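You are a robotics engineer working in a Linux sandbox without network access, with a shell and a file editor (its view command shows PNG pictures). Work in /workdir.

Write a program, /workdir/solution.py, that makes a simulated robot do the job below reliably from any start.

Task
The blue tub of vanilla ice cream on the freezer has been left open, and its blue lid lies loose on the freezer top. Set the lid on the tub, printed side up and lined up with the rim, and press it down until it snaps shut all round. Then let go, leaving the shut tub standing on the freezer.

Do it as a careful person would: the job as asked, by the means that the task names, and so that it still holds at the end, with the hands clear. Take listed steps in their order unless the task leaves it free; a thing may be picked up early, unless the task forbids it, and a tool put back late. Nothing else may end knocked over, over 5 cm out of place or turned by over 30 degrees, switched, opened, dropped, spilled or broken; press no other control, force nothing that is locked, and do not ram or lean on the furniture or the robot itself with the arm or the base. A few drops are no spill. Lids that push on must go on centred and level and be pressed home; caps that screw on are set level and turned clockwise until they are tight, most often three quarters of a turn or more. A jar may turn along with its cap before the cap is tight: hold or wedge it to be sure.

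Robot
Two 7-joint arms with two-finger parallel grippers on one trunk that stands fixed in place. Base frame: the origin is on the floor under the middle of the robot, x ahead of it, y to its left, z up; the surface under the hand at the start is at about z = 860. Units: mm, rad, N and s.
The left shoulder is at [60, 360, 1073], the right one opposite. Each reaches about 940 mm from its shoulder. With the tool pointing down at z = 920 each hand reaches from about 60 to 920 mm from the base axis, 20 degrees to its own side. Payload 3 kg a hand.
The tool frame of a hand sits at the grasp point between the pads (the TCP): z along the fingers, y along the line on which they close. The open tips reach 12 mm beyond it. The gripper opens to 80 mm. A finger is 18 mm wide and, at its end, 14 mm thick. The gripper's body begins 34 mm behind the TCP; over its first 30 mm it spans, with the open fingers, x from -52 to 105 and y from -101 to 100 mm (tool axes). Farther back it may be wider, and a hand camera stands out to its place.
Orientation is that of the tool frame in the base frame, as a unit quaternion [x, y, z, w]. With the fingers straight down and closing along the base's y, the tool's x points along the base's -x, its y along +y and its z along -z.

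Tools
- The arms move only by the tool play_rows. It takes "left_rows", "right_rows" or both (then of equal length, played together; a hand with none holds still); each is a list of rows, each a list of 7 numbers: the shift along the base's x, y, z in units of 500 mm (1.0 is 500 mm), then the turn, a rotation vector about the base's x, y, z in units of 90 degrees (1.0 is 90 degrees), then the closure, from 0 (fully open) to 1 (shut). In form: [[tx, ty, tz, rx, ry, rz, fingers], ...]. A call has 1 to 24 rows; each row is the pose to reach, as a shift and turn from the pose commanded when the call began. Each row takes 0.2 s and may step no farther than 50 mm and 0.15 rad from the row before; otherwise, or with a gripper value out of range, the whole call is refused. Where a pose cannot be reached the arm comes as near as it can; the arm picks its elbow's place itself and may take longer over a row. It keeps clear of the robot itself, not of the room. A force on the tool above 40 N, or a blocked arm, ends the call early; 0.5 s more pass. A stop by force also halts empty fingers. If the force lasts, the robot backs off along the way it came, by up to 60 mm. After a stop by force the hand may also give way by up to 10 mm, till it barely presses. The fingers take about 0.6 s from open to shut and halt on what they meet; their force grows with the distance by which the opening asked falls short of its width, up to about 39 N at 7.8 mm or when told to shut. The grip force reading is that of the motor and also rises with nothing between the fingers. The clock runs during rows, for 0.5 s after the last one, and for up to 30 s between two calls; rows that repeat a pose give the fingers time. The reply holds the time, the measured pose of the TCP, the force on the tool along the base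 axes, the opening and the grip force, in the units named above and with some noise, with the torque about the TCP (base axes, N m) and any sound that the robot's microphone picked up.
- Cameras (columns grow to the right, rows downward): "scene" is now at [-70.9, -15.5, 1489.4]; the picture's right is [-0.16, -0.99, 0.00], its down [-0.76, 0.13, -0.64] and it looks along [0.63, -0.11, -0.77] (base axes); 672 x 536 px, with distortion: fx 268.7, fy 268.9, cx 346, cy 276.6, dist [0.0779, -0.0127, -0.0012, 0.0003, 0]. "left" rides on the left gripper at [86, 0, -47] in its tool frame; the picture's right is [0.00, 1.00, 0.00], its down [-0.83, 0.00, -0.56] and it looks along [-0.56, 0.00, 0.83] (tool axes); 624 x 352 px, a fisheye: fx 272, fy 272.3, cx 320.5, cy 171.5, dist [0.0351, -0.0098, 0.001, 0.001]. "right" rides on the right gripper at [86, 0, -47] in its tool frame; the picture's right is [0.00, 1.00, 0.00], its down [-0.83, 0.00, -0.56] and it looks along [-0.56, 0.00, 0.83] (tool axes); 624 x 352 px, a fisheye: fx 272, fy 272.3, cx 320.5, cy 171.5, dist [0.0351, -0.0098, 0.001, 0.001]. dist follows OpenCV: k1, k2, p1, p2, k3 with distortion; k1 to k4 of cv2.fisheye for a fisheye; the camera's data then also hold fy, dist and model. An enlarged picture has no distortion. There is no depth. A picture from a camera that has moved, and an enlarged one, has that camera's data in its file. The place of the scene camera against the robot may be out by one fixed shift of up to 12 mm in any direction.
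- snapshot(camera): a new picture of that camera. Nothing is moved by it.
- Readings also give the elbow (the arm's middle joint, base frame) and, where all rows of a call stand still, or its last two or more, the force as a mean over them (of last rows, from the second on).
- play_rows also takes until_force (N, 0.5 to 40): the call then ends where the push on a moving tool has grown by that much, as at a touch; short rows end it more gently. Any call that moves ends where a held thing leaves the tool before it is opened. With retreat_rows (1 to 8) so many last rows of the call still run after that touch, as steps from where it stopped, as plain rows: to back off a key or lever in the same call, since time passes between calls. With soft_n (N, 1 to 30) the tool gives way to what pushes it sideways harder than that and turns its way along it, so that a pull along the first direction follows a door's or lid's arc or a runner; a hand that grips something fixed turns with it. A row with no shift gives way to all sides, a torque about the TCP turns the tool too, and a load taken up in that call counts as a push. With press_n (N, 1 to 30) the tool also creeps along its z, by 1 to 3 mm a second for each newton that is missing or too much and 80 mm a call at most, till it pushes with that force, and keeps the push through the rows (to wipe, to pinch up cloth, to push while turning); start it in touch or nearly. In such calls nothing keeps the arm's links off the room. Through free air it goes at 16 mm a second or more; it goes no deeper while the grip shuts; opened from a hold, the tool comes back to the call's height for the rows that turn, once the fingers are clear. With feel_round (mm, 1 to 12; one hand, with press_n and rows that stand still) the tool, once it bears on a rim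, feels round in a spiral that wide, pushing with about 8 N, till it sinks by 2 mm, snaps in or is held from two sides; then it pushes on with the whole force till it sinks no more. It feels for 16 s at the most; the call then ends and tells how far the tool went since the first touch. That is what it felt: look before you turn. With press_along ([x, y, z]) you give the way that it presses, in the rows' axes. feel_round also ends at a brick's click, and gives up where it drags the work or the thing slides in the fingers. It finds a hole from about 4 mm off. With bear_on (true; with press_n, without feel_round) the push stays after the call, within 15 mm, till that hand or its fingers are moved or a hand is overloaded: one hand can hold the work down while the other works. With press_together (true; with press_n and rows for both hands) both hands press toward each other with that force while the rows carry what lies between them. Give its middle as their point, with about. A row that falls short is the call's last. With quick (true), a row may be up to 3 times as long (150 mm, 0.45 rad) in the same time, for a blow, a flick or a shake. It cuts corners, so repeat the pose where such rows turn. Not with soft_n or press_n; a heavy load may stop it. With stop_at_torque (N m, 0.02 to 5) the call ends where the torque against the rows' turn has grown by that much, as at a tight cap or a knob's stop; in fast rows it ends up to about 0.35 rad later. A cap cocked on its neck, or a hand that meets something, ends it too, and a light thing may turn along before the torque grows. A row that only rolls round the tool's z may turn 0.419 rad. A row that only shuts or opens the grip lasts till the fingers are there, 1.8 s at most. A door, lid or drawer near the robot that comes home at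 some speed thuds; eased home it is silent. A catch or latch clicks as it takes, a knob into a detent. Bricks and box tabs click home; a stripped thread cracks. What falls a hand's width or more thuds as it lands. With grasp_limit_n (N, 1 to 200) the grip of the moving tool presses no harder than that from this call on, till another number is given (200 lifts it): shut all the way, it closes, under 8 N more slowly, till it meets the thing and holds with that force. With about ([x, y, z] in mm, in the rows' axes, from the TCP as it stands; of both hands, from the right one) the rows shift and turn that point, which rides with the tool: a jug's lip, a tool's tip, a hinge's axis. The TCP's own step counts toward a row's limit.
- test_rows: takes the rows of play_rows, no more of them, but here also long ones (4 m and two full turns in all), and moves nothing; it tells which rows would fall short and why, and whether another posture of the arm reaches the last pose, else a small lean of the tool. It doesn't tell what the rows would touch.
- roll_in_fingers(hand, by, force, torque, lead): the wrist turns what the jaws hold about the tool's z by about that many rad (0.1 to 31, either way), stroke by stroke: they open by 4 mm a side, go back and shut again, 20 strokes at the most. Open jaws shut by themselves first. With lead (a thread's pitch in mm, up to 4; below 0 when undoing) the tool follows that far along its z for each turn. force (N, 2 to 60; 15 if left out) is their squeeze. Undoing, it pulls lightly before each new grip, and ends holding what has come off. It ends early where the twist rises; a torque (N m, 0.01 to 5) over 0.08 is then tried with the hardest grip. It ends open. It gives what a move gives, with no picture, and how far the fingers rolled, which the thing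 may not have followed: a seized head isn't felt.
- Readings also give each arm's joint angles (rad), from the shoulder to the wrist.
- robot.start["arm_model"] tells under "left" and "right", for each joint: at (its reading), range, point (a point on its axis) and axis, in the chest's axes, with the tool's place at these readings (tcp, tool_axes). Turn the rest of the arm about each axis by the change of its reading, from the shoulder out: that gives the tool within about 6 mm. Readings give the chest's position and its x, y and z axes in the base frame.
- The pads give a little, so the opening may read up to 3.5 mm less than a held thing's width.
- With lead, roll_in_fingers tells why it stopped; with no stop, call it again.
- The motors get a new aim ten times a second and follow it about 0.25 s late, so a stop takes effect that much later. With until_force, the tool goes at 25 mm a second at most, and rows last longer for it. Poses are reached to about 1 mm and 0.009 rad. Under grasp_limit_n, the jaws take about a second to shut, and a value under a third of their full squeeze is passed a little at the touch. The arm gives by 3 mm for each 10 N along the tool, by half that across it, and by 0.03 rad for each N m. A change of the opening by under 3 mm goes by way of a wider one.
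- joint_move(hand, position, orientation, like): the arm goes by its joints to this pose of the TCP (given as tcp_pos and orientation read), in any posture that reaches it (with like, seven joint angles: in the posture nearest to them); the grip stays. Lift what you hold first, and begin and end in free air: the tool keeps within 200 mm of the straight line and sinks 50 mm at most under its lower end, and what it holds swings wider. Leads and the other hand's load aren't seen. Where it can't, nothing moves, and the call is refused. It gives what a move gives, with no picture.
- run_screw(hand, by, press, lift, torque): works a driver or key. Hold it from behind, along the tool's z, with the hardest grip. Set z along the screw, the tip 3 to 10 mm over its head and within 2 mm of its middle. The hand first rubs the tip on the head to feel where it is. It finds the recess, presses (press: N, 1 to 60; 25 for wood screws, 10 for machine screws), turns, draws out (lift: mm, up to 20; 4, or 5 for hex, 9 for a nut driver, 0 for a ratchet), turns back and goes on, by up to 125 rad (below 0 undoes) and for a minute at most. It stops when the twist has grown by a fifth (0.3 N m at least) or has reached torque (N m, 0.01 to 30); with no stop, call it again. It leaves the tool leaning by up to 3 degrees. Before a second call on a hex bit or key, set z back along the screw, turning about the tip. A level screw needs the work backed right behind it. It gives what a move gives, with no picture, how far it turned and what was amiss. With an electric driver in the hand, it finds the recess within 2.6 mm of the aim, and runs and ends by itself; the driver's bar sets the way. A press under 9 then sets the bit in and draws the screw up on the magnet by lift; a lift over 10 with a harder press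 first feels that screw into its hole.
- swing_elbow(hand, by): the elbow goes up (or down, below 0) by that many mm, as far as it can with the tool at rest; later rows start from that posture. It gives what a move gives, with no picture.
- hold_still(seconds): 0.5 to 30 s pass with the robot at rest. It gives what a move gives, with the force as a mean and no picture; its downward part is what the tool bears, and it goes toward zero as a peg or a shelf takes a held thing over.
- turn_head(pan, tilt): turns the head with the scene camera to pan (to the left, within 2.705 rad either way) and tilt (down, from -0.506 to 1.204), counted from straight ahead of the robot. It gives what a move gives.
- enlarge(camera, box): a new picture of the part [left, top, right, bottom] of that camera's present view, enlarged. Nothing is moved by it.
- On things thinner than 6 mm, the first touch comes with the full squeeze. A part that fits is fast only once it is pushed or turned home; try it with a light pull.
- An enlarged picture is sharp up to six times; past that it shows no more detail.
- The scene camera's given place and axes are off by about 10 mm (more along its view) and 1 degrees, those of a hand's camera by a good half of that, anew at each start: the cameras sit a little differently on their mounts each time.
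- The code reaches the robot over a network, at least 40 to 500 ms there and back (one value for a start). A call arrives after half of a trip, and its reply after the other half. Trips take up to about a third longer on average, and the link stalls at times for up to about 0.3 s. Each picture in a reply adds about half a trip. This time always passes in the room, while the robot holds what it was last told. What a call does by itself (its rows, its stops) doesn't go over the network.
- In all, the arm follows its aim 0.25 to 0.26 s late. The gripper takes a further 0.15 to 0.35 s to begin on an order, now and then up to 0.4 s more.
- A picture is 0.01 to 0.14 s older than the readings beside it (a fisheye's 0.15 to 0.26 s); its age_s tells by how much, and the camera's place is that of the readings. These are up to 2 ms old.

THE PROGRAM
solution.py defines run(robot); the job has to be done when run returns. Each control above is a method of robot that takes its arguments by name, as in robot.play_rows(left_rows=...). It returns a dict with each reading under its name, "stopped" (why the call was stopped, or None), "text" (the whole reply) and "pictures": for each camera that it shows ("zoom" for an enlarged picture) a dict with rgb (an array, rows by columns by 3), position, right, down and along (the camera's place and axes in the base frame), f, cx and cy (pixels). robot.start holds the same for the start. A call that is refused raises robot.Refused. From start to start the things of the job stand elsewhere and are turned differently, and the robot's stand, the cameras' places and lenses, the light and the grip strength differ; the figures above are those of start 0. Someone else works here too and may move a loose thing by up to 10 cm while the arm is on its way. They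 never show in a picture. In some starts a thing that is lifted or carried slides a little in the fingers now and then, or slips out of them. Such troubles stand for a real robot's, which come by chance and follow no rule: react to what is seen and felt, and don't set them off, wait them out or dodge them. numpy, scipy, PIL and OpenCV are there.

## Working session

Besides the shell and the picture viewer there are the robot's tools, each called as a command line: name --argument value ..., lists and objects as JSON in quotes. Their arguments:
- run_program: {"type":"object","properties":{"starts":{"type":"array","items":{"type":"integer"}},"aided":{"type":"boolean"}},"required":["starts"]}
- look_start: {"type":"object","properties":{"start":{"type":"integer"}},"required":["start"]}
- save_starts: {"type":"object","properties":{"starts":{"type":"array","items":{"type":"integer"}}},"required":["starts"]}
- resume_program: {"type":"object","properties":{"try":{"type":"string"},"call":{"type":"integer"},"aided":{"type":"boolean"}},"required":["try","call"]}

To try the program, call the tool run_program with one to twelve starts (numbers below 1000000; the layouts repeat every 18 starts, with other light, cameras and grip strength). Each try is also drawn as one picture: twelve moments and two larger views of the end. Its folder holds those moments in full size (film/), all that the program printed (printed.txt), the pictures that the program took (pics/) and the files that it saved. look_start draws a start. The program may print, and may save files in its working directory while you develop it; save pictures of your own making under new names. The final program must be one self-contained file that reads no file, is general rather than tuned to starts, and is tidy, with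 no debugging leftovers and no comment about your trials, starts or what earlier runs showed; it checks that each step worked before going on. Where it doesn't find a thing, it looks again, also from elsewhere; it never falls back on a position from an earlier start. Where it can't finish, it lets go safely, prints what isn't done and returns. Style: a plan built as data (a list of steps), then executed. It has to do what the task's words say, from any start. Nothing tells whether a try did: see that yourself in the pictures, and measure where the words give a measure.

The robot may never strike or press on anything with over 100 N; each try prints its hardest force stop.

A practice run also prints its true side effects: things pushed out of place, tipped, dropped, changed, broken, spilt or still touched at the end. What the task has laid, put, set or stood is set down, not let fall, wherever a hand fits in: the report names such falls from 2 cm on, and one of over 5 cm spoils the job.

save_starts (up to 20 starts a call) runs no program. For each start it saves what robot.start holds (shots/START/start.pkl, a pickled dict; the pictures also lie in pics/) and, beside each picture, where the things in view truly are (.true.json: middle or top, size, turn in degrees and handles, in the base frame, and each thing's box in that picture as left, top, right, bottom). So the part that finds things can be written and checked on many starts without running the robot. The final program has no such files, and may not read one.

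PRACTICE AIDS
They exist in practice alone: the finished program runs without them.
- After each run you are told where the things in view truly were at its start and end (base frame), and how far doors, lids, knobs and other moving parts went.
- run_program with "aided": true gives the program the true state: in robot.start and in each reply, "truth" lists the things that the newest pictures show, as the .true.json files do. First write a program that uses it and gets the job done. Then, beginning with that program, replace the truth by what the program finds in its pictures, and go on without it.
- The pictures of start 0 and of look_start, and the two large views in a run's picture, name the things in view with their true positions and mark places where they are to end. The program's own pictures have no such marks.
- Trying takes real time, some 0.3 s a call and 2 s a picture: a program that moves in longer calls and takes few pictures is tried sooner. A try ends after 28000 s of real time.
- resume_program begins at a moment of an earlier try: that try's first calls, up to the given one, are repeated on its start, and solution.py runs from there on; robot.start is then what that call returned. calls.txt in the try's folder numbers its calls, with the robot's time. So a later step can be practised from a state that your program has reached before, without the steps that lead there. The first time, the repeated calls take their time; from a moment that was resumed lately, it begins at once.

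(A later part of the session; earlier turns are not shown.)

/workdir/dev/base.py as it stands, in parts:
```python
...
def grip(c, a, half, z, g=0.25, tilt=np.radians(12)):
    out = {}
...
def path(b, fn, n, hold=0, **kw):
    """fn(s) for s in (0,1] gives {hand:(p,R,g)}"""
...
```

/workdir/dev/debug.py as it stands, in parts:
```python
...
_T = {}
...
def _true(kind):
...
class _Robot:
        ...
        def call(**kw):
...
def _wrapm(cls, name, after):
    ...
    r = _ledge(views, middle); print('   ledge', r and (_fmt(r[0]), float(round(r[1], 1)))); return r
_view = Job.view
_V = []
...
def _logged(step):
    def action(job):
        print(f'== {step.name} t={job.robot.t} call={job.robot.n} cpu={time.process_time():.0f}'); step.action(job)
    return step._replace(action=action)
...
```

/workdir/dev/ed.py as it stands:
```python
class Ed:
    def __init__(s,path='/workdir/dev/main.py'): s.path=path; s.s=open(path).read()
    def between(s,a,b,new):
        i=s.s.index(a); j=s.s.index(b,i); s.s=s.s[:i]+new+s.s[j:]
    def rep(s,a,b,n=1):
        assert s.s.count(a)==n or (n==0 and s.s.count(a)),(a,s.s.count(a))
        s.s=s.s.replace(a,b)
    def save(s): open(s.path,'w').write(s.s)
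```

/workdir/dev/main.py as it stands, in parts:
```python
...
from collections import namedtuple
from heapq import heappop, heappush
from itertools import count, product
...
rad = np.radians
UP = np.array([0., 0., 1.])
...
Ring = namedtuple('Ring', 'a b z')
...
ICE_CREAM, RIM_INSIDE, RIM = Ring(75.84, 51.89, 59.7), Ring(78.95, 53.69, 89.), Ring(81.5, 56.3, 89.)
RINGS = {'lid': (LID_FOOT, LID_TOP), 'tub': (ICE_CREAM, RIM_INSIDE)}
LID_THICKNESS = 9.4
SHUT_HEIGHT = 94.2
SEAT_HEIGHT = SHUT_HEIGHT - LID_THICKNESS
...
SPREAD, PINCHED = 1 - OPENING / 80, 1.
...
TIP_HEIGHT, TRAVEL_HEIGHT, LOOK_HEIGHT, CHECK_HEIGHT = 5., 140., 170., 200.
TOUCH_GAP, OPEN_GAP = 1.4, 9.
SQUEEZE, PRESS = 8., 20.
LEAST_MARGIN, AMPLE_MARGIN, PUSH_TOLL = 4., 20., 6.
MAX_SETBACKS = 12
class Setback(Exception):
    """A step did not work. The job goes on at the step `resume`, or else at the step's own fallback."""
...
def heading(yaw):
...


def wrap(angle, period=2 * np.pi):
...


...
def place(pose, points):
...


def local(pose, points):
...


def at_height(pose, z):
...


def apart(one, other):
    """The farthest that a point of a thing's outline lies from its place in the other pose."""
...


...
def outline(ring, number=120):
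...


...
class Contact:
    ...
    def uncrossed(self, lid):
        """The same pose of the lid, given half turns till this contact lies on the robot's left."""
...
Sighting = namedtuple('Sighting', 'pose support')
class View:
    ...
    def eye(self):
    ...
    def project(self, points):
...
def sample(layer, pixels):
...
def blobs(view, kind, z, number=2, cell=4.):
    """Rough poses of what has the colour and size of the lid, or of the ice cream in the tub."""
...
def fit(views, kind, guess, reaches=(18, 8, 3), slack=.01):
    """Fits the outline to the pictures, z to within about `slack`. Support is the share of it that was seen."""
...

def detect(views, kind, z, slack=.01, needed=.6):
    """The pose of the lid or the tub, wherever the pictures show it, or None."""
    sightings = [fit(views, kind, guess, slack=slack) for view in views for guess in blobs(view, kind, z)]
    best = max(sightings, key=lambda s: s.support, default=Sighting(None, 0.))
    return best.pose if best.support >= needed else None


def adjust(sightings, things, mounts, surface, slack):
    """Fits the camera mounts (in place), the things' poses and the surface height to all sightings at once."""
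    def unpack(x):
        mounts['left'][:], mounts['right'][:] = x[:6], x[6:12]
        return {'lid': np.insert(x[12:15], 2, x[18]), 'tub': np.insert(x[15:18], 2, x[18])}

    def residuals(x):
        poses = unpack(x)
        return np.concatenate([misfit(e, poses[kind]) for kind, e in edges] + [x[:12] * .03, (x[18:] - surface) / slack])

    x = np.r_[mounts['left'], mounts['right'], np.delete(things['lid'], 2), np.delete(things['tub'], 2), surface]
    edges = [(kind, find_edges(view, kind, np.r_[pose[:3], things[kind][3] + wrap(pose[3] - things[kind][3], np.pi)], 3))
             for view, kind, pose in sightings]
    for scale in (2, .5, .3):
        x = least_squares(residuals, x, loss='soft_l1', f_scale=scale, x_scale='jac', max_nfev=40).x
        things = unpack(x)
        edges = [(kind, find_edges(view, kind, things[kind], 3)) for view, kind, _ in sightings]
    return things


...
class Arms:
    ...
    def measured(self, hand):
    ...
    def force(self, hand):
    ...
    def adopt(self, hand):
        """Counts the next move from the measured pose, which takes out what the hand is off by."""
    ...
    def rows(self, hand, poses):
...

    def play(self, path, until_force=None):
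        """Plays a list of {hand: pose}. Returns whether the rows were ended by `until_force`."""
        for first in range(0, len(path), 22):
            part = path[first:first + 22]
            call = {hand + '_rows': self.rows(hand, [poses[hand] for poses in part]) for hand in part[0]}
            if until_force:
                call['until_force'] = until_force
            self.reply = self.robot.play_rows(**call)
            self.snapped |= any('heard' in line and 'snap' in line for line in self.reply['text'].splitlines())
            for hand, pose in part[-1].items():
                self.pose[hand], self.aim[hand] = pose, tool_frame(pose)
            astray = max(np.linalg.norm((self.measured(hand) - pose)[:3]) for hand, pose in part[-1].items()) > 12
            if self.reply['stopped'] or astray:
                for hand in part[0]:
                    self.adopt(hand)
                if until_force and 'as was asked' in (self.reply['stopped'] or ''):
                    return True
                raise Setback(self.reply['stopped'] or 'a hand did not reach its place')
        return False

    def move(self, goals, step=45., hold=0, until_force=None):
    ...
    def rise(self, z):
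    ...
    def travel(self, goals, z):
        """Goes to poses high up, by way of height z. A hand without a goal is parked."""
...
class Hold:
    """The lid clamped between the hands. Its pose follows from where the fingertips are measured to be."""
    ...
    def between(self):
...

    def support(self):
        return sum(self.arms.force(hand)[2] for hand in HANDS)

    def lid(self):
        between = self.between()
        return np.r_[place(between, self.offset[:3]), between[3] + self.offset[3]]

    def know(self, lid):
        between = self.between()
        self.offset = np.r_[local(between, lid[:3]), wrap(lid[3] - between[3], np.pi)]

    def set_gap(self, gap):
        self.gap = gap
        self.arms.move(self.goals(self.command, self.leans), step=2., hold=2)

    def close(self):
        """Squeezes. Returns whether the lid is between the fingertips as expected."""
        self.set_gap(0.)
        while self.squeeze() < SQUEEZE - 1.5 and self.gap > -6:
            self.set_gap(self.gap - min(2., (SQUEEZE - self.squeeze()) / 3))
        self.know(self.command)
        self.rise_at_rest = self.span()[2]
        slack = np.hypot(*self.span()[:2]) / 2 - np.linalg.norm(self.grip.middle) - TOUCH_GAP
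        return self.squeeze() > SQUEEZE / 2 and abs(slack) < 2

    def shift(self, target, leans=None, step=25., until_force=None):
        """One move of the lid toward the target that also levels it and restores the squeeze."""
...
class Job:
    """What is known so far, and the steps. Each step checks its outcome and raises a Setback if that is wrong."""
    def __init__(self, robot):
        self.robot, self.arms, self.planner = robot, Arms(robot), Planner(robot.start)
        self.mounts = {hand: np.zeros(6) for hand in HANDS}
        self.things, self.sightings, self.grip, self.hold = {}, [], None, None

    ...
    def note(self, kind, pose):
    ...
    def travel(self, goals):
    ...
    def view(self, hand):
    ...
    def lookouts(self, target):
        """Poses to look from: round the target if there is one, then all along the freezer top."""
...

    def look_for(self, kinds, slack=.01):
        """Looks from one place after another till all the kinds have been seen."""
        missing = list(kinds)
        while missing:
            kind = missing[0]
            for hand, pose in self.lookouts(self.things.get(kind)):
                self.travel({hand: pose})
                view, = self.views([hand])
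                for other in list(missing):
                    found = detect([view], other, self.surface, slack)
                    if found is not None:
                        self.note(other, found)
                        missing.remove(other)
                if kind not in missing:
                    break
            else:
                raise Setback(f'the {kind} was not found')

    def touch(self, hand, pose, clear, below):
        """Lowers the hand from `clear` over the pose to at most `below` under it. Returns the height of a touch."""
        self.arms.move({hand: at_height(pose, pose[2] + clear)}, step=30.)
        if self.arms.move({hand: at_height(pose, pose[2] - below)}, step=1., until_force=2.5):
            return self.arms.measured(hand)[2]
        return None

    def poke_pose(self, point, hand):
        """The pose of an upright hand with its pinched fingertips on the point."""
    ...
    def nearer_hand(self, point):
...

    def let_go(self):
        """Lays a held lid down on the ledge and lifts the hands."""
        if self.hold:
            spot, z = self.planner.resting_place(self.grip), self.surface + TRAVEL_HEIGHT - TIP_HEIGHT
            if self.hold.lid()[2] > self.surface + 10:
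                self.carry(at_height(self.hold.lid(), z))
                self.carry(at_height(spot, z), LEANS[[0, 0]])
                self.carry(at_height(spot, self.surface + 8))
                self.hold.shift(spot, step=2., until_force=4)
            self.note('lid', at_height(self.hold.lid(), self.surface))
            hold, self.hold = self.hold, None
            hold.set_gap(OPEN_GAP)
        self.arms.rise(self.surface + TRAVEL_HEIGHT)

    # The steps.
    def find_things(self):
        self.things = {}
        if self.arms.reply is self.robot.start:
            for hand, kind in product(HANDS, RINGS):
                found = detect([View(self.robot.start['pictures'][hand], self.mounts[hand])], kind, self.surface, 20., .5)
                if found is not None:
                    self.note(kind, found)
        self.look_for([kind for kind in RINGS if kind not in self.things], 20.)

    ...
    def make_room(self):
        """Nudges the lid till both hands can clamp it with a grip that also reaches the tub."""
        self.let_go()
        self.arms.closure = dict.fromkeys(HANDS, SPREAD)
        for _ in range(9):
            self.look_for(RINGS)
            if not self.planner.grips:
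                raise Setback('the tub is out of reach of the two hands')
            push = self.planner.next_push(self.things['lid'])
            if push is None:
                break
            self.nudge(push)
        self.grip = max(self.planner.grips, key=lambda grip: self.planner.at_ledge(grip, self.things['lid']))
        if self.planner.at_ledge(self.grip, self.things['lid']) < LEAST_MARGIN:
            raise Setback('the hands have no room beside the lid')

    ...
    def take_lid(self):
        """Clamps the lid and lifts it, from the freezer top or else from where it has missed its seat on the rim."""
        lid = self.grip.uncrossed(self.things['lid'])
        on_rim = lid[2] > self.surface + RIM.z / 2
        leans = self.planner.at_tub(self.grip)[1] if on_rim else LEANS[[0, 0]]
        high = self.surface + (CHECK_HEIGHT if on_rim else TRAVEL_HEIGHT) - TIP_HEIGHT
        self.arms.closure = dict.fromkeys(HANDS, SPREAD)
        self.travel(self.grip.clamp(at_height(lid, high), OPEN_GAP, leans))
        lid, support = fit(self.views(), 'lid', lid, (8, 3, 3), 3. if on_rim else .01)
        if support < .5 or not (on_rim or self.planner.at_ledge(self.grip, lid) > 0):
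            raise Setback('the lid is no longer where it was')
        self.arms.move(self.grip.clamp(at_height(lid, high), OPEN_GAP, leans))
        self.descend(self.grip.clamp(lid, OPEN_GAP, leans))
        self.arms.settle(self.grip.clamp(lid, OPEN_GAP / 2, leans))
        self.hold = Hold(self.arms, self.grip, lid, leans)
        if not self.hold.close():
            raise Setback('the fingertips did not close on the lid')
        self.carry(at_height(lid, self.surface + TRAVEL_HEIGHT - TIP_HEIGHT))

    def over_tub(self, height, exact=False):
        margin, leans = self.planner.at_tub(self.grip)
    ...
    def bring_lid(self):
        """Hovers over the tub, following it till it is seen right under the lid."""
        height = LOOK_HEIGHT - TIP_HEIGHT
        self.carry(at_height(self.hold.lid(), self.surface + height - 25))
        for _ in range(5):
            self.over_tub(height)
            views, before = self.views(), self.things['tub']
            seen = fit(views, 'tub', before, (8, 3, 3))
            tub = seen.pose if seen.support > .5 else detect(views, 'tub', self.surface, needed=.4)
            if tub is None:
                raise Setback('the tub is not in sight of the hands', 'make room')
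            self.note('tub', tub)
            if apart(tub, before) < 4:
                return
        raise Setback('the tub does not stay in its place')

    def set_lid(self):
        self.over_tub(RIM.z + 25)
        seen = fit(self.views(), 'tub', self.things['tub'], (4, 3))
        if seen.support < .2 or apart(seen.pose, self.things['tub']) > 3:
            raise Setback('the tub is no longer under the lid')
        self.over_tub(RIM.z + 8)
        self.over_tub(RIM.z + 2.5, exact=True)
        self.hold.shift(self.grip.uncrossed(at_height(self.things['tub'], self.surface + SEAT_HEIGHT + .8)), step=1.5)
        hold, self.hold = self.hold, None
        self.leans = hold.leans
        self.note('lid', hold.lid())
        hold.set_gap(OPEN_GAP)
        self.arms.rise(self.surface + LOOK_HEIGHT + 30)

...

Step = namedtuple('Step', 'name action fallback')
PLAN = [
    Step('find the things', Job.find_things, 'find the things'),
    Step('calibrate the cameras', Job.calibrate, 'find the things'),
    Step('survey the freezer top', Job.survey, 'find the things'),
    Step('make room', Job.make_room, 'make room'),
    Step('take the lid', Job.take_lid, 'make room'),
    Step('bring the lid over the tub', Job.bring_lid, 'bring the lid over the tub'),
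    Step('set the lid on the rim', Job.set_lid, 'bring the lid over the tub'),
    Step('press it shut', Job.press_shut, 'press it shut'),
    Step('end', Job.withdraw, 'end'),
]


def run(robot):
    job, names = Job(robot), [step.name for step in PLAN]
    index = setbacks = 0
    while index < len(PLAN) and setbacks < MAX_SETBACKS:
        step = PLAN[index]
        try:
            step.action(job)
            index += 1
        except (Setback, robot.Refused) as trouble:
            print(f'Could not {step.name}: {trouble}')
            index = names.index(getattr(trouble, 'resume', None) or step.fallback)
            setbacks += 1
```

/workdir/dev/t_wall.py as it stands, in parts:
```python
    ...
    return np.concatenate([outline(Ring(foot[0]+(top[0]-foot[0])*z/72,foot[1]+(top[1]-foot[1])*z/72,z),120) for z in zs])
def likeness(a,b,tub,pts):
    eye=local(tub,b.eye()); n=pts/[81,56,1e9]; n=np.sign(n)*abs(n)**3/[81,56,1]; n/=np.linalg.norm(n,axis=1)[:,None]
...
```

```bash
cd /workdir && python - <<'EOF'
import sys; sys.path.insert(0,'dev')
from ed import Ed
e=Ed()
e.rep("RINGS = {'lid'","WALL_FOOT, WALL_TOP = Ring(71.6, 47.7, 6.), Ring(78.7, 54.7, 71.)\nRINGS = {'lid'")
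e.rep('''def adjust(sightings''','''def likeness(before, now, tub):
    """How alike two pictures show the wall of a tub at this pose: near 1 if it has stayed there."""
    wall = np.linspace(outline(WALL_FOOT), outline(WALL_TOP), 14)
    outward = np.cross(np.gradient(wall, axis=1), UP)
    sight = local(tub, now.eye()) - wall
    facing = np.sum(outward * sight, -1) > .25 * np.linalg.norm(outward, axis=-1) * np.linalg.norm(sight, axis=-1)
    points = place(tub, wall[facing])[None]
    values = np.array([[sample(layer, view.project(points))[0] for layer in (view.tint, view.shade)] for view in (before, now)])
    values = values[..., np.isfinite(values).all((0, 1))]
    return np.corrcoef((values - values.mean(-1, keepdims=True)).reshape(2, -1))[0, 1]


def adjust(sightings''')
e.between("def detect(","def likeness(",'''def detect(views, kind, heights, slack=.01, needed=.6):
    """The pose of the lid or the tub at one of these heights, wherever the pictures show it, or None."""
    sightings = [fit(views, kind, guess, slack=slack) for view, z in product(views, heights) for guess in blobs(view, kind, z)]
    best = max(sightings, key=lambda s: s.support, default=Sighting(None, 0.))
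    return best.pose if best.support >= needed else None


''')
e.rep("kind, self.surface, 20., .5)","kind, [self.surface], 20., .5)",2)
e.rep("detect(views, 'tub', self.surface, needed=.4)","detect(views, 'tub', [self.surface], needed=.4)")
e.between("    def look_for(","    def touch(",'''    def look_for(self, kinds, slack=.01):
        """Looks from one place after another till all the kinds have been seen, or the lid is seen on the tub."""
        missing = list(kinds)
        heights = {'tub': [self.surface], 'lid': [self.surface] + [self.surface + RIM.z - 2] * self.lifted}
        while missing:
            wanted = missing[0]
            for hand, pose in self.lookouts(self.things.get(wanted)):
                self.travel({hand: pose})
                views = self.views([hand])
                for kind in list(missing):
                    found = detect(views, kind, heights[kind], slack)
                    if found is not None:
                        self.note(kind, found)
                        missing.remove(kind)
                        if kind == 'lid' and self.on_rim():
                            return
                if wanted not in missing:
                    break
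            else:
                raise Setback(f'the {wanted} was not found')

    def on_rim(self):
        return self.things['lid'][2] > self.surface + RIM.z / 2

''')
e.rep("self.things, self.sightings, self.grip, self.hold = {}, [], None, None","self.things, self.sightings, self.hover_views = {}, [], []\n        self.grip, self.hold, self.lifted = None, None, False")
e.rep('''            self.look_for(RINGS)
            if not self.planner.grips:''','''            self.look_for(RINGS)
            if self.on_rim():
                raise Setback('the lid lies on the tub', 'work the lid into its seat')
            if not self.planner.grips:''')
e.rep('''        lid = self.grip.uncrossed(self.things['lid'])
        on_rim = lid[2] > self.surface + RIM.z / 2
''','''        lid, on_rim = self.grip.uncrossed(self.things['lid']), self.on_rim()
''')
e.rep('''        self.hold = Hold(self.arms, self.grip, lid, leans)
        if not self.hold.close():
            raise Setback('the fingertips did not close on the lid')
''','''        hold = Hold(self.arms, self.grip, lid, leans)
        if not hold.close():
            hold.set_gap(OPEN_GAP)
            raise Setback('the fingertips did not close on the lid')
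        self.hold, self.lifted = hold, True
''')
e.between("    def know(self, lid):","    def set_gap(","")
e.rep("        self.know(self.command)\n",'''        between, along = self.between(), heading(self.grip.bearing)
        self.offset = np.r_[local(between, self.command[:3]), self.command[3] - between[3]]
        self.offset[:3] -= along * (along @ self.offset[:3])
''')
e.between("    def support(self):","    def lid(self):","")
e.rep("            if apart(tub, before) < 4:\n","            if apart(tub, before) < 4:\n                self.hover_views = views\n")
e.rep('''    def play(self, path, until_force=None):
        """Plays a list of {hand: pose}. Returns whether the rows were ended by `until_force`."""''','''    def play(self, path, until_force=None, press_n=None):
        """Plays a list of {hand: pose}. Returns whether the rows were ended by `until_force`."""
        options = {name: value for name, value in (('until_force', until_force), ('press_n', press_n)) if value}''')
e.rep('''            call = {hand + '_rows': self.rows(hand, [poses[hand] for poses in part]) for hand in part[0]}
            if until_force:
                call['until_force'] = until_force
            self.reply = self.robot.play_rows(**call)
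''','''            rows = {hand + '_rows': self.rows(hand, [poses[hand] for poses in part]) for hand in part[0]}
            self.reply = self.robot.play_rows(**rows, **options)
''')
e.between("    def set_lid(self):","Step = namedtuple(",'''    def check_tub(self):
        if not all(likeness(before, now, self.things['tub']) > .75 for before, now in zip(self.hover_views, self.views())):
            raise Setback('the tub is no longer under the lid')

    def set_lid(self):
        self.over_tub(RIM.z + 12)
        self.over_tub(RIM.z + 3, exact=True)
        self.check_tub()
        self.hold.shift(self.grip.uncrossed(at_height(self.things['tub'], self.surface + SEAT_HEIGHT + .8)), step=1.5)
        self.check_tub()
        self.release()

    def finger_on_lid(self, x=0., y=0.):
        """The nearer hand, and its pose with pinched fingertips on this point of the shut lid."""
        lid = at_height(self.things['lid'], self.surface + SHUT_HEIGHT)
        hand = self.nearer_hand(lid[:3])
        return hand, self.poke_pose(place(lid, np.array([x, y, 0.])), hand)

    def seat_lid(self):
        """Feels the lid's height. While it rides on the rim, a fingertip rubs it round in circles so that it drops in."""
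        self.look_for(['lid'])
        if not self.on_rim():
            raise Setback('the lid is not on the tub', 'make room')
        if apart(self.things['lid'], self.things['tub']) > 12 and not self.arms.snapped:
            raise Setback('the lid lies askew on the tub', 'take the lid')
        hand, pose = self.finger_on_lid()
        self.arms.closure[hand] = PINCHED
        self.travel({hand: at_height(pose, self.surface + TRAVEL_HEIGHT)})
        for radius in (5, 8, 11, 0):
            z = self.touch(hand, pose, 10, 4)
            if z is None:
                raise Setback('the lid was not felt on the tub')
            if z < pose[2] + SEAT_TOLERANCE:
                return
            if radius:
                circle = [np.r_[radius * heading(angle), 0, 0] for angle in np.linspace(0, 2 * np.pi, 20)]
                self.arms.play([{hand: self.arms.pose[hand] + step} for step in circle + [0, 0]], press_n=4)
                self.arms.adopt(hand)
        raise Setback('the lid rides on the rim', 'take the lid')

    def press_shut(self):
        """Presses on the middle of the lid and all round it, feeling that it is down and listening for the snap."""
        for x, y in PRESS_POINTS:
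            hand, pose = self.finger_on_lid(x, y)
            self.arms.move({hand: at_height(self.arms.pose[hand], pose[2] + 10)})
            self.arms.move({hand: at_height(pose, pose[2] + 10)})
            self.arms.move({hand: at_height(pose, pose[2] - self.press_depth)}, step=1.5, hold=3)
            if self.arms.measured(hand)[2] > pose[2] + SEAT_TOLERANCE or self.arms.force(hand)[2] < 8:
                raise Setback('the lid is not down all round')
        if not self.arms.snapped:
            self.press_depth = HARD_PRESS
            raise Setback('no snap was heard')

    def check_lid(self):
        self.look_for(['lid'])
        if not self.on_rim():
            raise Setback('the lid is not on the tub', 'make room')

    def withdraw(self):
        self.let_go()
        self.travel({})


''')
e.rep('''                self.hold.shift(spot, step=2., until_force=4)
            self.note('lid', at_height(self.hold.lid(), self.surface))
            hold, self.hold = self.hold, None
            hold.set_gap(OPEN_GAP)
        self.arms.rise(self.surface + TRAVEL_HEIGHT)
''','''                self.hold.shift(spot, step=1.5)
            self.release()
''')
e.rep('''    def let_go(self):
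        """Lays a held lid down on the ledge and lifts the hands."""''','''    def release(self):
        hold, self.hold = self.hold, None
        self.note('lid', hold.lid())
        hold.set_gap(OPEN_GAP)
        self.arms.rise(self.surface + TRAVEL_HEIGHT)

    def let_go(self):
        """Lays a held lid down on the ledge."""''')
e.rep("self.grip, self.hold, self.lifted = None, None, False","self.grip, self.hold, self.lifted, self.press_depth = None, None, False, PRESS")
e.rep("SQUEEZE, PRESS = 8., 20.\n","SQUEEZE = 8.\nPRESS, HARD_PRESS = 6., 9.\nPRESS_POINTS = (0, 0), (58, 34), (0, 38), (-58, 34), (-58, -34), (0, -38), (58, -34)\nSEAT_TOLERANCE = 1.\n")
e.s=e.s[:e.s.index("Step = namedtuple(")]+'''Step = namedtuple('Step', 'name action fallback')
PLAN = [
    Step('find the things', Job.find_things, 'find the things'),
    Step('calibrate the cameras', Job.calibrate, 'find the things'),
    Step('survey the freezer top', Job.survey, 'find the things'),
    Step('make room', Job.make_room, 'make room'),
    Step('take the lid', Job.take_lid, 'make room'),
    Step('bring the lid over the tub', Job.bring_lid, 'bring the lid over the tub'),
    Step('set the lid on the rim', Job.set_lid, 'bring the lid over the tub'),
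    Step('work the lid into its seat', Job.seat_lid, 'work the lid into its seat'),
    Step('press the lid shut', Job.press_shut, 'work the lid into its seat'),
    Step('see that the tub stands shut', Job.check_lid, 'see that the tub stands shut'),
    Step('take the hands away', Job.withdraw, 'take the hands away'),
]


def run(robot):
    job, names = Job(robot), [step.name for step in PLAN]
    index = setbacks = 0
    while index < len(PLAN) and setbacks < MAX_SETBACKS:
        step = PLAN[index]
        try:
            step.action(job)
            index += 1
        except (Setback, robot.Refused) as trouble:
            print(f'Could not {step.name}: {trouble}')
            index = names.index(getattr(trouble, 'resume', None) or step.fallback)
            setbacks += 1
    if index == len(PLAN):
        print('The tub is shut.')
        return
    print('Not done: ' + ', '.join(names[index:-1]))
    for _ in range(2):
        with suppress(Setback, robot.Refused):
            job.withdraw()
'''
e.rep("from heapq","from contextlib import suppress\nfrom heapq")
e.save()
d=Ed('dev/debug.py')
d.rep("_view = Job.view",'''_like = likeness
def likeness(*a):
    r = _like(*a); print('   like', round(r, 2)); return r
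def _state(job):
    l, t = _T.get('lid'), _T.get('ice cream tub')
    return '' if not (l and t) else f"lid-tub {local(_true('tub'), _true('lid')[:3])[:2].round(1)} yaw {wrap(l['yaw']-t['yaw'],180):.0f} z {l['foot_top_z']} tilt {l['tilt']} tub {t['centre'][:2]} {t['yaw']}"
_wrapm(Arms, 'play', lambda a, r, path, *x, **k: (k.get('press_n') or len(path) > 3 and len(path[0]) == 1 and a.closure[list(path[0])[0]] == 1 and a.force(list(path[0])[0])[2] > 6) and print('      on lid', [(round(a.measured(h)[2] - 860, 1), a.force(h).round(1).tolist()) for h in path[0]], k))
_view = Job.view''')
d.rep("cpu={time.process_time():.0f}')","cpu={time.process_time():.0f}', _state(job) if job.lifted else '')")
d.save()
EOF
cat > dev/exp_err.py <<'EOF'

_ERRS = [(2.5,0,0),(0,2.5,0),(-2,-2,0),(0,0,2.5),(3,0,1.5),(0,-3,-1.5),(-4,0,0),(0,4,0),(2,2,2)]
_bring = Job.bring_lid
def _bring_err(job):
    print('== bring (with error)'); _bring(job)
    if not hasattr(job, 'err'):
        job.err = _ERRS[int(abs(job.robot.start['left_tcp_pos'][0] * 10 + job.planner.home[0] + job.things['tub'][1])) % len(_ERRS)]
        tub = job.things['tub']; job.things['tub'] = np.r_[place(tub, np.array([*job.err[:2], 0.])), tub[3] + rad(job.err[2])]; print('ERR', job.err)
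PLAN[5] = PLAN[5]._replace(action=_bring_err)
EOF
cat dev/main.py dev/debug.py dev/exp_err.py > solution.py && python -m pyflakes dev/main.py 2>/dev/null; python -c "import sys;sys.path.insert(0,'.');import solution"
```

```text
(no output)
```

run_program --starts '[0,2,7,8]' --aided true

```text
start 0: the program ran to its end; ended at 311 s after 178 calls; force stops 0; side effects: none; picture: runs/021_start0/film.png
truly, at the start (base frame, mm): ice cream tub middle [694.0, 72.0, 905.0], turned -94.0 degrees; lid middle [700.0, -150.0, 865.0], turned -90.0 degrees
truly, at the end (base frame, mm): ice cream tub middle [701.0, 67.0, 905.0], turned -90.0 degrees; lid middle [701.0, 67.0, 949.0], turned -91.0 degrees
truly, parts that move: left chest thermostat dial turns from 0 (shut) to 180 (open) degrees: 90 at the start, 90 to 90 on the way, 90 at the end; left freezer lid turns from 0 (shut) to 56 (open) degrees: -0 at the start, -0 to -0 on the way, -0 at the end; left carton flap turns from 0 (shut) to 190 (open) degrees: 234.1 at the start, 234.1 to 234.1 on the way, 234.1 at the end
  like 0.92
   note lid [691.5, 72.4, 86.4, 86.3]  err [0.5, 0.4, 0.4, -0.7]
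== work the lid into its seat t=149.9 call=88 cpu=6 lid-tub [ 0.3 -4. ] yaw 0 z [942.0, 961.0] tilt 4 tub [694.0, 72.0] -94.0
   note lid [691.2, 71.8, 87.0, 86.2]  err [1.2, -0.2, 5.0, 0.2]
   touch 96.73
      on lid [(np.float64(96.4), [1.6, -1.1, 2.7])] {'press_n': 4}
   touch 96.8
      on lid [(np.float64(96.4), [2.4, -1.1, 3.5])] {'press_n': 4}
   touch 96.48
      on lid [(np.float64(96.2), [1.8, 0.3, 4.1])] {'press_n': 4}
   touch 96.16
Could not work the lid into its seat: the lid rides on the rim
== take the lid t=190.8 call=104 cpu=6 lid-tub [-2. -5.] yaw 0 z [942.0, 961.0] tilt 4 tub [701.0, 67.0] -90.0
   close True grip 0 gap -3.4 F 7.5 slack 0.35 offset [0.0, 0.38, -5.04, 0.21] dz 1.9
== bring (with error)
   held [691.2, 72.3, 165.2, 86.2]  err [-0.8, 0.3, 3.2, 0.2]
   note tub [701.4, 67.1, -0.0, 90.0]  err [0.4, 0.1, -0.0, -0.0]
   held [701.2, 67.0, 164.6, 89.8]  err [-0.8, -0.0, 2.6, 0.8]
   note tub [701.4, 66.9, -0.0, 89.9]  err [0.4, -0.1, -0.0, -0.1]
== set the lid on the rim t=229.1 call=130 cpu=7 lid-tub [0. 1.] yaw -1 z [1022.0, 1038.0] tilt 2 tub [701.0, 67.0] -90.0
   held [701.6, 67.2, 91.6, 90.0]  err [-0.4, 0.2, 1.6, 1.0]
   like 0.98
   like 0.95
   held [702.2, 66.3, 87.2, 89.8]  err [-0.8, 0.3, -1.8, 0.8]
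   like 0.98
   like 0.94
   note lid [702.2, 66.3, 87.2, 89.8]  err [-0.8, 0.3, -1.8, 0.8]
== work the lid into its seat t=247.3 call=145 cpu=7 lid-tub [0. 0.] yaw -1 z [945.0, 954.0] tilt 0 tub [701.0, 67.0] -90.0
   note lid [700.0, 66.7, 87.0, 88.3]  err [-1.0, -0.3, 2.0, -0.7]
      ! 152 263.6 ['heard: snap']
   touch 94.05
== press the lid shut t=263.6 call=152 cpu=7 lid-tub [0. 0.] yaw -1 z [945.0, 954.0] tilt 0 tub [701.0, 67.0] -90.0
      on lid [(np.float64(94.2), [-3.2, 1.4, 10.1])] {}
      on lid [(np.float64(94.1), [-0.3, 0.8, 10.1])] {}
      on lid [(np.float64(93.9), [-0.6, 1.0, 10.3])] {}
      on lid [(np.float64(94.0), [-3.2, 0.1, 9.7])] {}
      on lid [(np.float64(94.0), [0.7, 0.1, 8.8])] {}
      on lid [(np.float64(94.0), [-3.5, 1.7, 11.1])] {}
      on lid [(np.float64(94.0), [0.2, 0.7, 9.3])] {}
== see that the tub stands shut t=302.0 call=173 cpu=7 lid-tub [0. 0.] yaw -1 z [945.0, 954.0] tilt 0 tub [701.0, 67.0] -90.0
   note lid [699.9, 66.9, 87.0, 88.5]  err [-1.1, -0.1, 2.0, -0.5]
== take the hands away t=306.9 call=177 cpu=7 lid-tub [0. 0.] yaw -1 z [945.0, 954.0] tilt 0 tub [701.0, 67.0] -90.0
The tub is shut.

start 2: the program ran to its end; ended at 248 s after 129 calls; force stops 0; side effects: none; picture: runs/021_start2/film.png
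truly, at the start (base frame, mm): ice cream tub middle [597.0, 94.0, 905.0], turned 63.0 degrees; lid middle [650.0, -200.0, 865.0], turned -90.0 degrees
truly, at the end (base frame, mm): ice cream tub middle [600.0, 90.0, 905.0], turned 64.0 degrees; lid middle [600.0, 90.0, 949.0], turned -116.0 degrees
truly, parts that move: left chest thermostat dial turns from 0 (shut) to 180 (open) degrees: 90 at the start, 90 to 90 on the way, 90 at the end; left freezer lid turns from 0 (shut) to 56 (open) degrees: -0 at the start, -0 to -0 on the way, -0 at the end; left carton flap turns from 0 (shut) to 190 (open) degrees: 234.1 at the start, 234.1 to 234.1 on the way, 234.1 at the end
.4, 0.0], 266.0)
   touch 0.14
   note lid [650.0, -201.0, 0.1, 89.9]  err [-0.0, -1.0, 0.1, -0.1]
   note tub [597.0, 93.0, 0.1, 63.3]  err [-0.0, -1.0, 0.1, 0.3]
   mounts {'left': [0.6, 1.0, 0.5, 7.1, 6.6, 1.6], 'right': [0.9, -0.4, 0.1, 2.6, 1.5, 9.0]} 14
== make room t=64.6 call=36 cpu=5 
   note lid [649.7, -201.1, 0.1, 89.8]  err [-0.3, -1.1, 0.1, -0.2]
   note tub [597.2, 93.2, 0.1, 63.3]  err [0.2, -0.8, 0.1, 0.3]
   push ('right', 180, 6, [575.4, -207.8, 0.1, 108.6])
   note lid [575.4, -207.8, 0.1, 108.6]  err [-2.6, 2.2, 0.1, 3.6]
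   note lid [577.8, -210.8, 0.1, 104.8]  err [-0.2, -0.8, 0.1, -0.2]
   note tub [596.6, 93.1, 0.1, 63.6]  err [-0.4, -0.9, 0.1, 0.6]
   push None
== take the lid t=108.5 call=55 cpu=6 
   close True grip 0 gap -3.0 F 6.8 slack 0.18 offset [0.0, 0.54, -5.36, 0.05] dz -0.6
== bring (with error)
   held [598.0, 92.4, 164.9, 63.9]  err [-0.0, 0.4, 2.9, 0.9]
   note tub [597.0, 92.8, 0.1, 62.9]  err [-0.0, -1.2, 0.1, -0.1]
ERR (-2, -2, 0)
== set the lid on the rim t=152.4 call=78 cpu=6 lid-tub [-1.3 -1.8] yaw 0 z [1022.0, 1037.0] tilt 2 tub [597.0, 94.0] 63.0
   held [597.7, 90.6, 92.1, 62.6]  err [-0.3, 0.6, 0.1, 0.6]
   like 0.95
   like 0.96
   held [597.3, 89.8, 87.6, 62.9]  err [-0.7, -0.2, 1.6, 0.9]
   like 0.94
   like 0.95
   note lid [597.3, 89.8, 87.6, 62.9]  err [-0.7, -0.2, 1.6, 0.9]
== work the lid into its seat t=172.6 call=93 cpu=6 lid-tub [-4.  -3.2] yaw 0 z [941.0, 964.0] tilt 4 tub [597.0, 94.0] 63.0
   note lid [598.2, 89.4, 87.1, 61.2]  err [0.2, 0.4, 6.1, -1.8]
   touch 98.01
      on lid [(np.float64(94.3), [0.0, 0.2, 2.7])] {'press_n': 4}
   touch 94.19
== press the lid shut t=198.3 call=103 cpu=7 lid-tub [0. 0.] yaw 1 z [945.0, 954.0] tilt 0 tub [599.0, 91.0] 63.0
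      on lid [(np.float64(93.8), [-4.5, 2.9, 15.1])] {}
      ! 107 205.3 ['heard: snap']
      on lid [(np.float64(93.7), [-0.7, 1.9, 12.8])] {}
      on lid [(np.float64(93.8), [-6.1, 4.6, 17.0])] {}
      on lid [(np.float64(93.9), [-4.1, 2.8, 14.4])] {}
      on lid [(np.float64(94.0), [-2.9, 3.0, 12.2])] {}
      on lid [(np.float64(93.8), [-1.1, 2.0, 13.9])] {}
      on lid [(np.float64(94.0), [-1.7, -0.2, 9.4])] {}
== see that the tub stands shut t=239.3 call=124 cpu=7 lid-tub [0. 0.] yaw 0 z [945.0, 954.0] tilt 0 tub [600.0, 90.0] 64.0
   note lid [599.1, 89.3, 87.1, 64.1]  err [-0.9, -0.7, 2.1, 0.1]
== take the hands away t=244.7 call=128 cpu=7 lid-tub [0. 0.] yaw 0 z [945.0, 954.0] tilt 0 tub [600.0, 90.0] 64.0
The tub is shut.

start 7: the program ran to its end; ended at 254 s after 176 calls; force stops 1, the hardest at 40 N; side effects: none; picture: runs/021_start7/film.png
truly, at the start (base frame, mm): ice cream tub middle [651.0, 215.0, 905.0], turned -143.0 degrees; lid middle [700.0, -100.0, 865.0], turned -90.0 degrees
truly, at the end (base frame, mm): ice cream tub middle [684.0, 152.0, 905.0], turned -154.0 degrees; lid middle [684.0, 152.0, 949.0], turned -155.0 degrees
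truly, parts that move: left chest thermostat dial turns from 0 (shut) to 180 (open) degrees: 90 at the start, 90 to 90 on the way, 90 at the end; left freezer lid turns from 0 (shut) to 56 (open) degrees: -0 at the start, -0 to -0 on the way, -0 at the end; left carton flap turns from 0 (shut) to 190 (open) degrees: 234.1 at the start, 234.1 to 234.1 on the way, 234.1 at the end
626.4, -86.3, 0.1, 68.7]  err [-3.6, -8.3, 0.1, -1.3]
   note lid [629.6, -78.3, 0.1, 70.1]  err [-0.4, -0.3, 0.1, 0.1]
   note tub [651.7, 214.7, 0.1, 37.1]  err [0.7, -0.3, 0.1, 0.1]
   push None
== take the lid t=128.5 call=88 cpu=8 
   close True grip 45 gap -2.3 F 7.0 slack 1.43 offset [-0.53, 0.94, -4.89, 1.08] dz -0.1
== bring (with error)
   held [651.0, 214.9, 165.6, 37.0]  err [-1.0, -0.1, 0.6, 2.0]
   note tub [650.8, 214.1, 0.1, 37.3]  err [-0.2, -0.9, 0.1, 0.3]
ERR (2, 2, 2)
== set the lid on the rim t=163.9 call=110 cpu=8 lid-tub [-0.8  0.6] yaw -2 z [1025.0, 1035.0] tilt 0 tub [651.0, 215.0] -143.0
   held [651.2, 217.6, 91.8, 39.0]  err [-0.8, 0.6, 0.8, 2.0]
   like -0.04
Could not set the lid on the rim: the tub is no longer under the lid
== bring (with error)
   held [651.3, 216.2, 164.8, 39.2]  err [-0.7, 0.2, 0.8, 1.2]
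   note tub [683.7, 151.3, 0.1, 25.7]  err [-0.3, -0.7, 0.1, -0.3]
   held [683.4, 152.3, 165.5, 25.4]  err [-0.6, 0.3, 0.5, 1.4]
   note tub [683.8, 151.4, 0.1, 25.4]  err [-0.2, -0.6, 0.1, -0.6]
== set the lid on the rim t=180.9 call=128 cpu=9 lid-tub [0. 0.] yaw -2 z [1025.0, 1036.0] tilt 1 tub [684.0, 152.0] -154.0
   held [683.5, 151.0, 92.1, 25.5]  err [-0.5, 1.0, 1.1, 1.5]
   like 0.96
   like 0.97
   held [684.3, 151.4, 87.1, 25.3]  err [-0.7, 0.4, 2.1, 1.3]
   like 0.91
   like 0.93
   note lid [684.3, 151.4, 87.1, 25.3]  err [-0.7, 0.4, 2.1, 1.3]
== work the lid into its seat t=196.4 call=143 cpu=9 lid-tub [0. 0.] yaw -2 z [945.0, 954.0] tilt 0 tub [684.0, 152.0] -154.0
   note lid [683.0, 152.3, 87.1, 24.3]  err [-1.0, 0.3, 2.1, 0.3]
   touch 94.06
== press the lid shut t=211.0 call=150 cpu=9 lid-tub [0. 0.] yaw -1 z [945.0, 954.0] tilt 0 tub [684.0, 152.0] -154.0
      ! 151 211.8 ['heard: snap']
      on lid [(np.float64(93.9), [-3.4, 0.2, 11.8])] {}
      on lid [(np.float64(93.8), [-2.6, 0.4, 10.1])] {}
      on lid [(np.float64(93.9), [-3.7, 0.2, 13.0])] {}
      on lid [(np.float64(94.0), [-4.0, -0.1, 14.5])] {}
      on lid [(np.float64(94.0), [-1.8, -1.4, 10.4])] {}
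      on lid [(np.float64(93.8), [-2.8, 0.5, 11.6])] {}
      on lid [(np.float64(93.7), [-1.0, -1.2, 10.4])] {}
== see that the tub stands shut t=248.1 call=171 cpu=9 lid-tub [0. 0.] yaw -1 z [945.0, 954.0] tilt 0 tub [684.0, 152.0] -154.0
   note lid [683.1, 152.3, 87.1, 24.3]  err [-0.9, 0.3, 2.1, -0.7]
== take the hands away t=251.9 call=175 cpu=10 lid-tub [0. 0.] yaw -1 z [945.0, 954.0] tilt 0 tub [684.0, 152.0] -154.0
The tub is shut.

start 8: the program ran to its end; ended at 306 s after 153 calls; force stops 0; side effects: none; picture: runs/021_start8/film.png
truly, at the start (base frame, mm): ice cream tub middle [667.0, 48.0, 905.0], turned -6.0 degrees; lid middle [700.0, -150.0, 865.0], turned -90.0 degrees; left carton flap middle [974.0, -498.0, 1020.0], turned to 234.1 degrees (shut 0.0, open 190.0)
truly, at the end (base frame, mm): ice cream tub middle [671.0, 48.0, 905.0], turned -5.0 degrees; lid middle [671.0, 47.0, 949.0], turned -5.0 degrees
truly, parts that move: left carton flap turns from 0 (shut) to 190 (open) degrees: 234.1 at the start, 234.1 to 234.1 on the way, 234.1 at the end; left chest thermostat dial turns from 0 (shut) to 180 (open) degrees: 90 at the start, 90 to 90 on the way, 90 at the end; left freezer lid turns from 0 (shut) to 56 (open) degrees: -0 at the start, -0 to -0 on the way, -0 at the end; front carton flap turns from 0 (shut) to 190 (open) degrees: 255.9 at the start, 255.9 to 255.9 on the way, 255.9 at the end
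23.2]  err [-7.2, 10.9, 0.1, 3.2]
   note lid [594.6, -193.7, 0.1, 119.5]  err [0.6, 0.3, 0.1, -0.5]
   note tub [667.9, 47.2, 0.1, 173.6]  err [0.9, -0.8, 0.1, -0.4]
   push ('right', 74, 4, [576.2, -234.6, 0.1, 132.1])
   note lid [576.2, -234.6, 0.1, 132.1]  err [-1.8, -0.6, 0.1, 2.1]
   note lid [578.4, -234.0, 0.1, 129.6]  err [0.4, -0.0, 0.1, -0.4]
   note tub [668.1, 48.1, 0.1, 174.0]  err [1.1, 0.1, 0.1, -0.0]
   push ('right', 85, 4, [580.1, -189.1, 0.1, 135.9])
   note lid [580.1, -189.1, 0.1, 135.9]  err [0.1, -0.1, 0.1, -0.1]
   note lid [579.9, -188.3, 0.1, 135.6]  err [-0.1, 0.7, 0.1, -0.4]
   note tub [668.2, 47.4, 0.1, 173.5]  err [1.2, -0.6, 0.1, -0.5]
   push None
== take the lid t=162.2 call=79 cpu=7 
   close True grip 90 gap -2.2 F 6.6 slack 1.2 offset [0.38, -0.0, -5.01, -0.23] dz -0.2
== bring (with error)
   held [668.5, 45.3, 166.5, -6.2]  err [-1.5, 0.3, 2.5, 0.8]
   note tub [668.0, 48.6, 0.1, 174.3]  err [1.0, 0.6, 0.1, 0.3]
ERR (-4, 0, 0)
== set the lid on the rim t=205.9 call=102 cpu=7 lid-tub [ 3.3 -2.7] yaw -1 z [1024.0, 1038.0] tilt 1 tub [667.0, 48.0] -6.0
   held [671.4, 48.1, 92.5, -5.6]  err [-1.6, 0.1, 1.5, 0.4]
   like 0.97
   like 0.9
   held [672.0, 48.0, 86.0, -5.6]  err [-1.0, 0.0, 3.0, 0.4]
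   like 0.95
   like 0.86
   note lid [672.0, 48.0, 86.0, -5.6]  err [-1.0, 0.0, 3.0, 0.4]
== work the lid into its seat t=227.0 call=117 cpu=7 lid-tub [6.  0.6] yaw 0 z [942.0, 961.0] tilt 3 tub [667.0, 48.0] -6.0
   note lid [674.0, 47.9, 87.1, 173.0]  err [1.0, -0.1, 5.1, -1.0]
   touch 96.37
      ! 125 249.3 ['heard: snap']
      on lid [(np.float64(94.0), [3.3, -1.8, 4.2])] {'press_n': 4}
   touch 94.1
== press the lid shut t=253.5 call=127 cpu=8 lid-tub [1.  0.1] yaw 0 z [945.0, 954.0] tilt 0 tub [669.0, 48.0] -5.0
      on lid [(np.float64(93.9), [-5.3, 0.8, 10.6])] {}
      on lid [(np.float64(93.8), [-3.8, 0.6, 10.8])] {}
      on lid [(np.float64(93.9), [-2.7, -0.2, 9.8])] {}
      on lid [(np.float64(93.9), [-2.7, 1.7, 9.2])] {}
      on lid [(np.float64(93.6), [-2.6, 1.4, 9.9])] {}
      on lid [(np.float64(94.0), [-4.6, 2.0, 11.1])] {}
      on lid [(np.float64(93.9), [-2.1, 1.1, 9.2])] {}
== see that the tub stands shut t=296.5 call=148 cpu=8 lid-tub [ 0.1 -1. ] yaw 0 z [945.0, 954.0] tilt 0 tub [671.0, 48.0] -5.0
   note lid [672.1, 47.3, 87.1, -5.5]  err [1.1, 0.3, 2.1, -0.5]
== take the hands away t=301.4 call=152 cpu=8 lid-tub [ 0.1 -1. ] yaw 0 z [945.0, 954.0] tilt 0 tub [671.0, 48.0] -5.0
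The tub is shut.
```

```bash
cd /workdir; cut -c1-220 runs/021_start7/printed.txt | head -42; echo; sed -n 30,52p runs/021_start7/calls.txt | cut -c1-200; echo; grep -n "ERR\|like\|held\|== set\|close" runs/021_start0/printed.txt | head -12 | cut -c1-200
```

```text
== find the things t=0 call=0 cpu=0 
   note lid [699.5, -106.3, -1.6, 89.5] 
   note tub [642.7, 214.0, 4.0, 36.9] 
   note lid [701.2, -103.9, -1.1, 90.2] 
   note tub [652.6, 216.0, -6.7, 37.2] 
== calibrate the cameras t=0 call=0 cpu=1 
   note lid [699.7, -100.6, -0.4, 90.0]  err [-0.3, -0.6, -0.4, -0.0]
   note tub [650.9, 214.4, -0.4, 37.1]  err [-0.1, -0.6, -0.4, 0.1]
   mounts {'left': [-1.0, 0.7, -0.1, 3.3, 6.8, 6.9], 'right': [-0.3, -0.4, -0.9, 1.0, 0.2, 0.2]} 13
== survey the freezer top t=42.7 call=32 cpu=4 
   ledge ([499.3, 56.9, -0.4, 0.0], 266.0)
Could not survey the freezer top: stopped in row 8 (right hand): the force on the tool passed its limit at 40 N (the readings are from after the stop); the commanded pose is now the measured one
== find the things t=50.8 call=35 cpu=4 
   note lid [700.1, -100.6, -0.7, 89.7]  err [0.1, -0.6, -0.7, -0.3]
   note tub [652.6, 217.6, -2.4, 37.4]  err [1.6, 2.6, -2.4, 0.4]
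== calibrate the cameras t=55.2 call=39 cpu=4 
   note lid [699.7, -100.5, -0.6, 89.9]  err [-0.3, -0.5, -0.6, -0.1]
   note tub [651.0, 214.3, -0.6, 37.0]  err [-0.0, -0.7, -0.6, 0.0]
   mounts {'left': [-0.8, 0.7, -0.1, 3.2, 6.5, 6.9], 'right': [-0.2, -0.3, -0.9, 1.2, -0.2, 0.3]} 13
== survey the freezer top t=97.1 call=71 cpu=7 
   ledge ([499.4, 56.9, -0.6, 0.0], 266.0)
   touch 0.11
   note lid [699.8, -100.6, 0.1, 89.9]  err [-0.2, -0.6, 0.1, -0.1]
   note tub [651.1, 214.3, 0.1, 37.1]  err [0.1, -0.7, 0.1, 0.1]
   mounts {'left': [-0.9, 0.6, -0.1, 3.1, 7.2, 6.4], 'right': [-0.2, -0.4, -0.9, 1.0, 0.5, -0.2]} 13
== make room t=106.8 call=75 cpu=7 
   note lid [699.6, -100.3, 0.1, 89.7]  err [-0.4, -0.3, 0.1, -0.3]
   note tub [651.3, 214.5, 0.1, 36.8]  err [0.3, -0.5, 0.1, -0.2]
   push ('right', 0, 6, [626.4, -86.3, 0.1, 68.7])
   note lid [626.4, -86.3, 0.1, 68.7]  err [-3.6, -8.3, 0.1, -1.3]
   note lid [629.6, -78.3, 0.1, 70.1]  err [-0.4, -0.3, 0.1, 0.1]
   note tub [651.7, 214.7, 0.1, 37.1]  err [0.7, -0.3, 0.1, 0.1]
   push None
== take the lid t=128.5 call=88 cpu=8 
   close True grip 45 gap -2.3 F 7.0 slack 1.43 offset [-0.53, 0.94, -4.89, 1.08] dz -0.1
== bring (with error)
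   held [651.0, 214.9, 165.6, 37.0]  err [-1.0, -0.1, 0.6, 2.0]
   note tub [650.8, 214.1, 0.1, 37.3]  err [-0.2, -0.9, 0.1, 0.3]
ERR (2, 2, 2)
== set the lid on the rim t=163.9 call=110 cpu=8 lid-tub [-0.8  0.6] yaw -2 z [1025.0, 1035.0] tilt 0 tub [651.0, 215.0] -143.0
   held [651.2, 217.6, 91.8, 39.0]  err [-0.8, 0.6, 0.8, 2.0]
   like -0.04

30 41.5 s play_rows
31 42.7 s hold_still
32 42.7 s snapshot
33 47.3 s play_rows
34 48.9 s play_rows
35 50.8 s play_rows
36 52.4 s play_rows
37 53.9 s play_rows
38 55.2 s hold_still
39 55.2 s snapshot
40 57.0 s play_rows
41 59.1 s play_rows
42 60.4 s hold_still
43 60.4 s snapshot
44 62.3 s play_rows
45 63.5 s hold_still
46 63.5 s snapshot
47 65.6 s play_rows
48 66.8 s hold_still
49 66.9 s snapshot
50 69.3 s play_rows
51 70.5 s hold_still
52 70.6 s snapshot

25:   close True grip 0 gap -2.8 F 8.7 slack 0.37 offset [0.0, -0.03, -5.0, 0.25] dz -0.5
27:   held [694.6, 71.3, 164.4, 87.5]  err [-0.4, 0.3, -0.6, -0.5]
29:ERR (0, 4, 0)
30:== set the lid on the rim t=131.6 call=73 cpu=6 lid-tub [0.9 1.1] yaw 2 z [1025.0, 1035.0] tilt 0 tub [694.0, 72.0] -94.0
31:   held [691.6, 72.0, 92.1, 86.8]  err [0.6, 0.0, 0.1, -0.2]
32:   like 0.97
33:   like 0.91
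34:   held [691.5, 72.4, 86.4, 86.3]  err [0.5, 0.4, 0.4, -0.7]
35:   like 0.97
36:   like 0.92
49:   close True grip 0 gap -3.4 F 7.5 slack 0.35 offset [0.0, 0.38, -5.04, 0.21] dz 1.9
51:   held [691.2, 72.3, 165.2, 86.2]  err [-0.8, 0.3, 3.2, 0.2]
```

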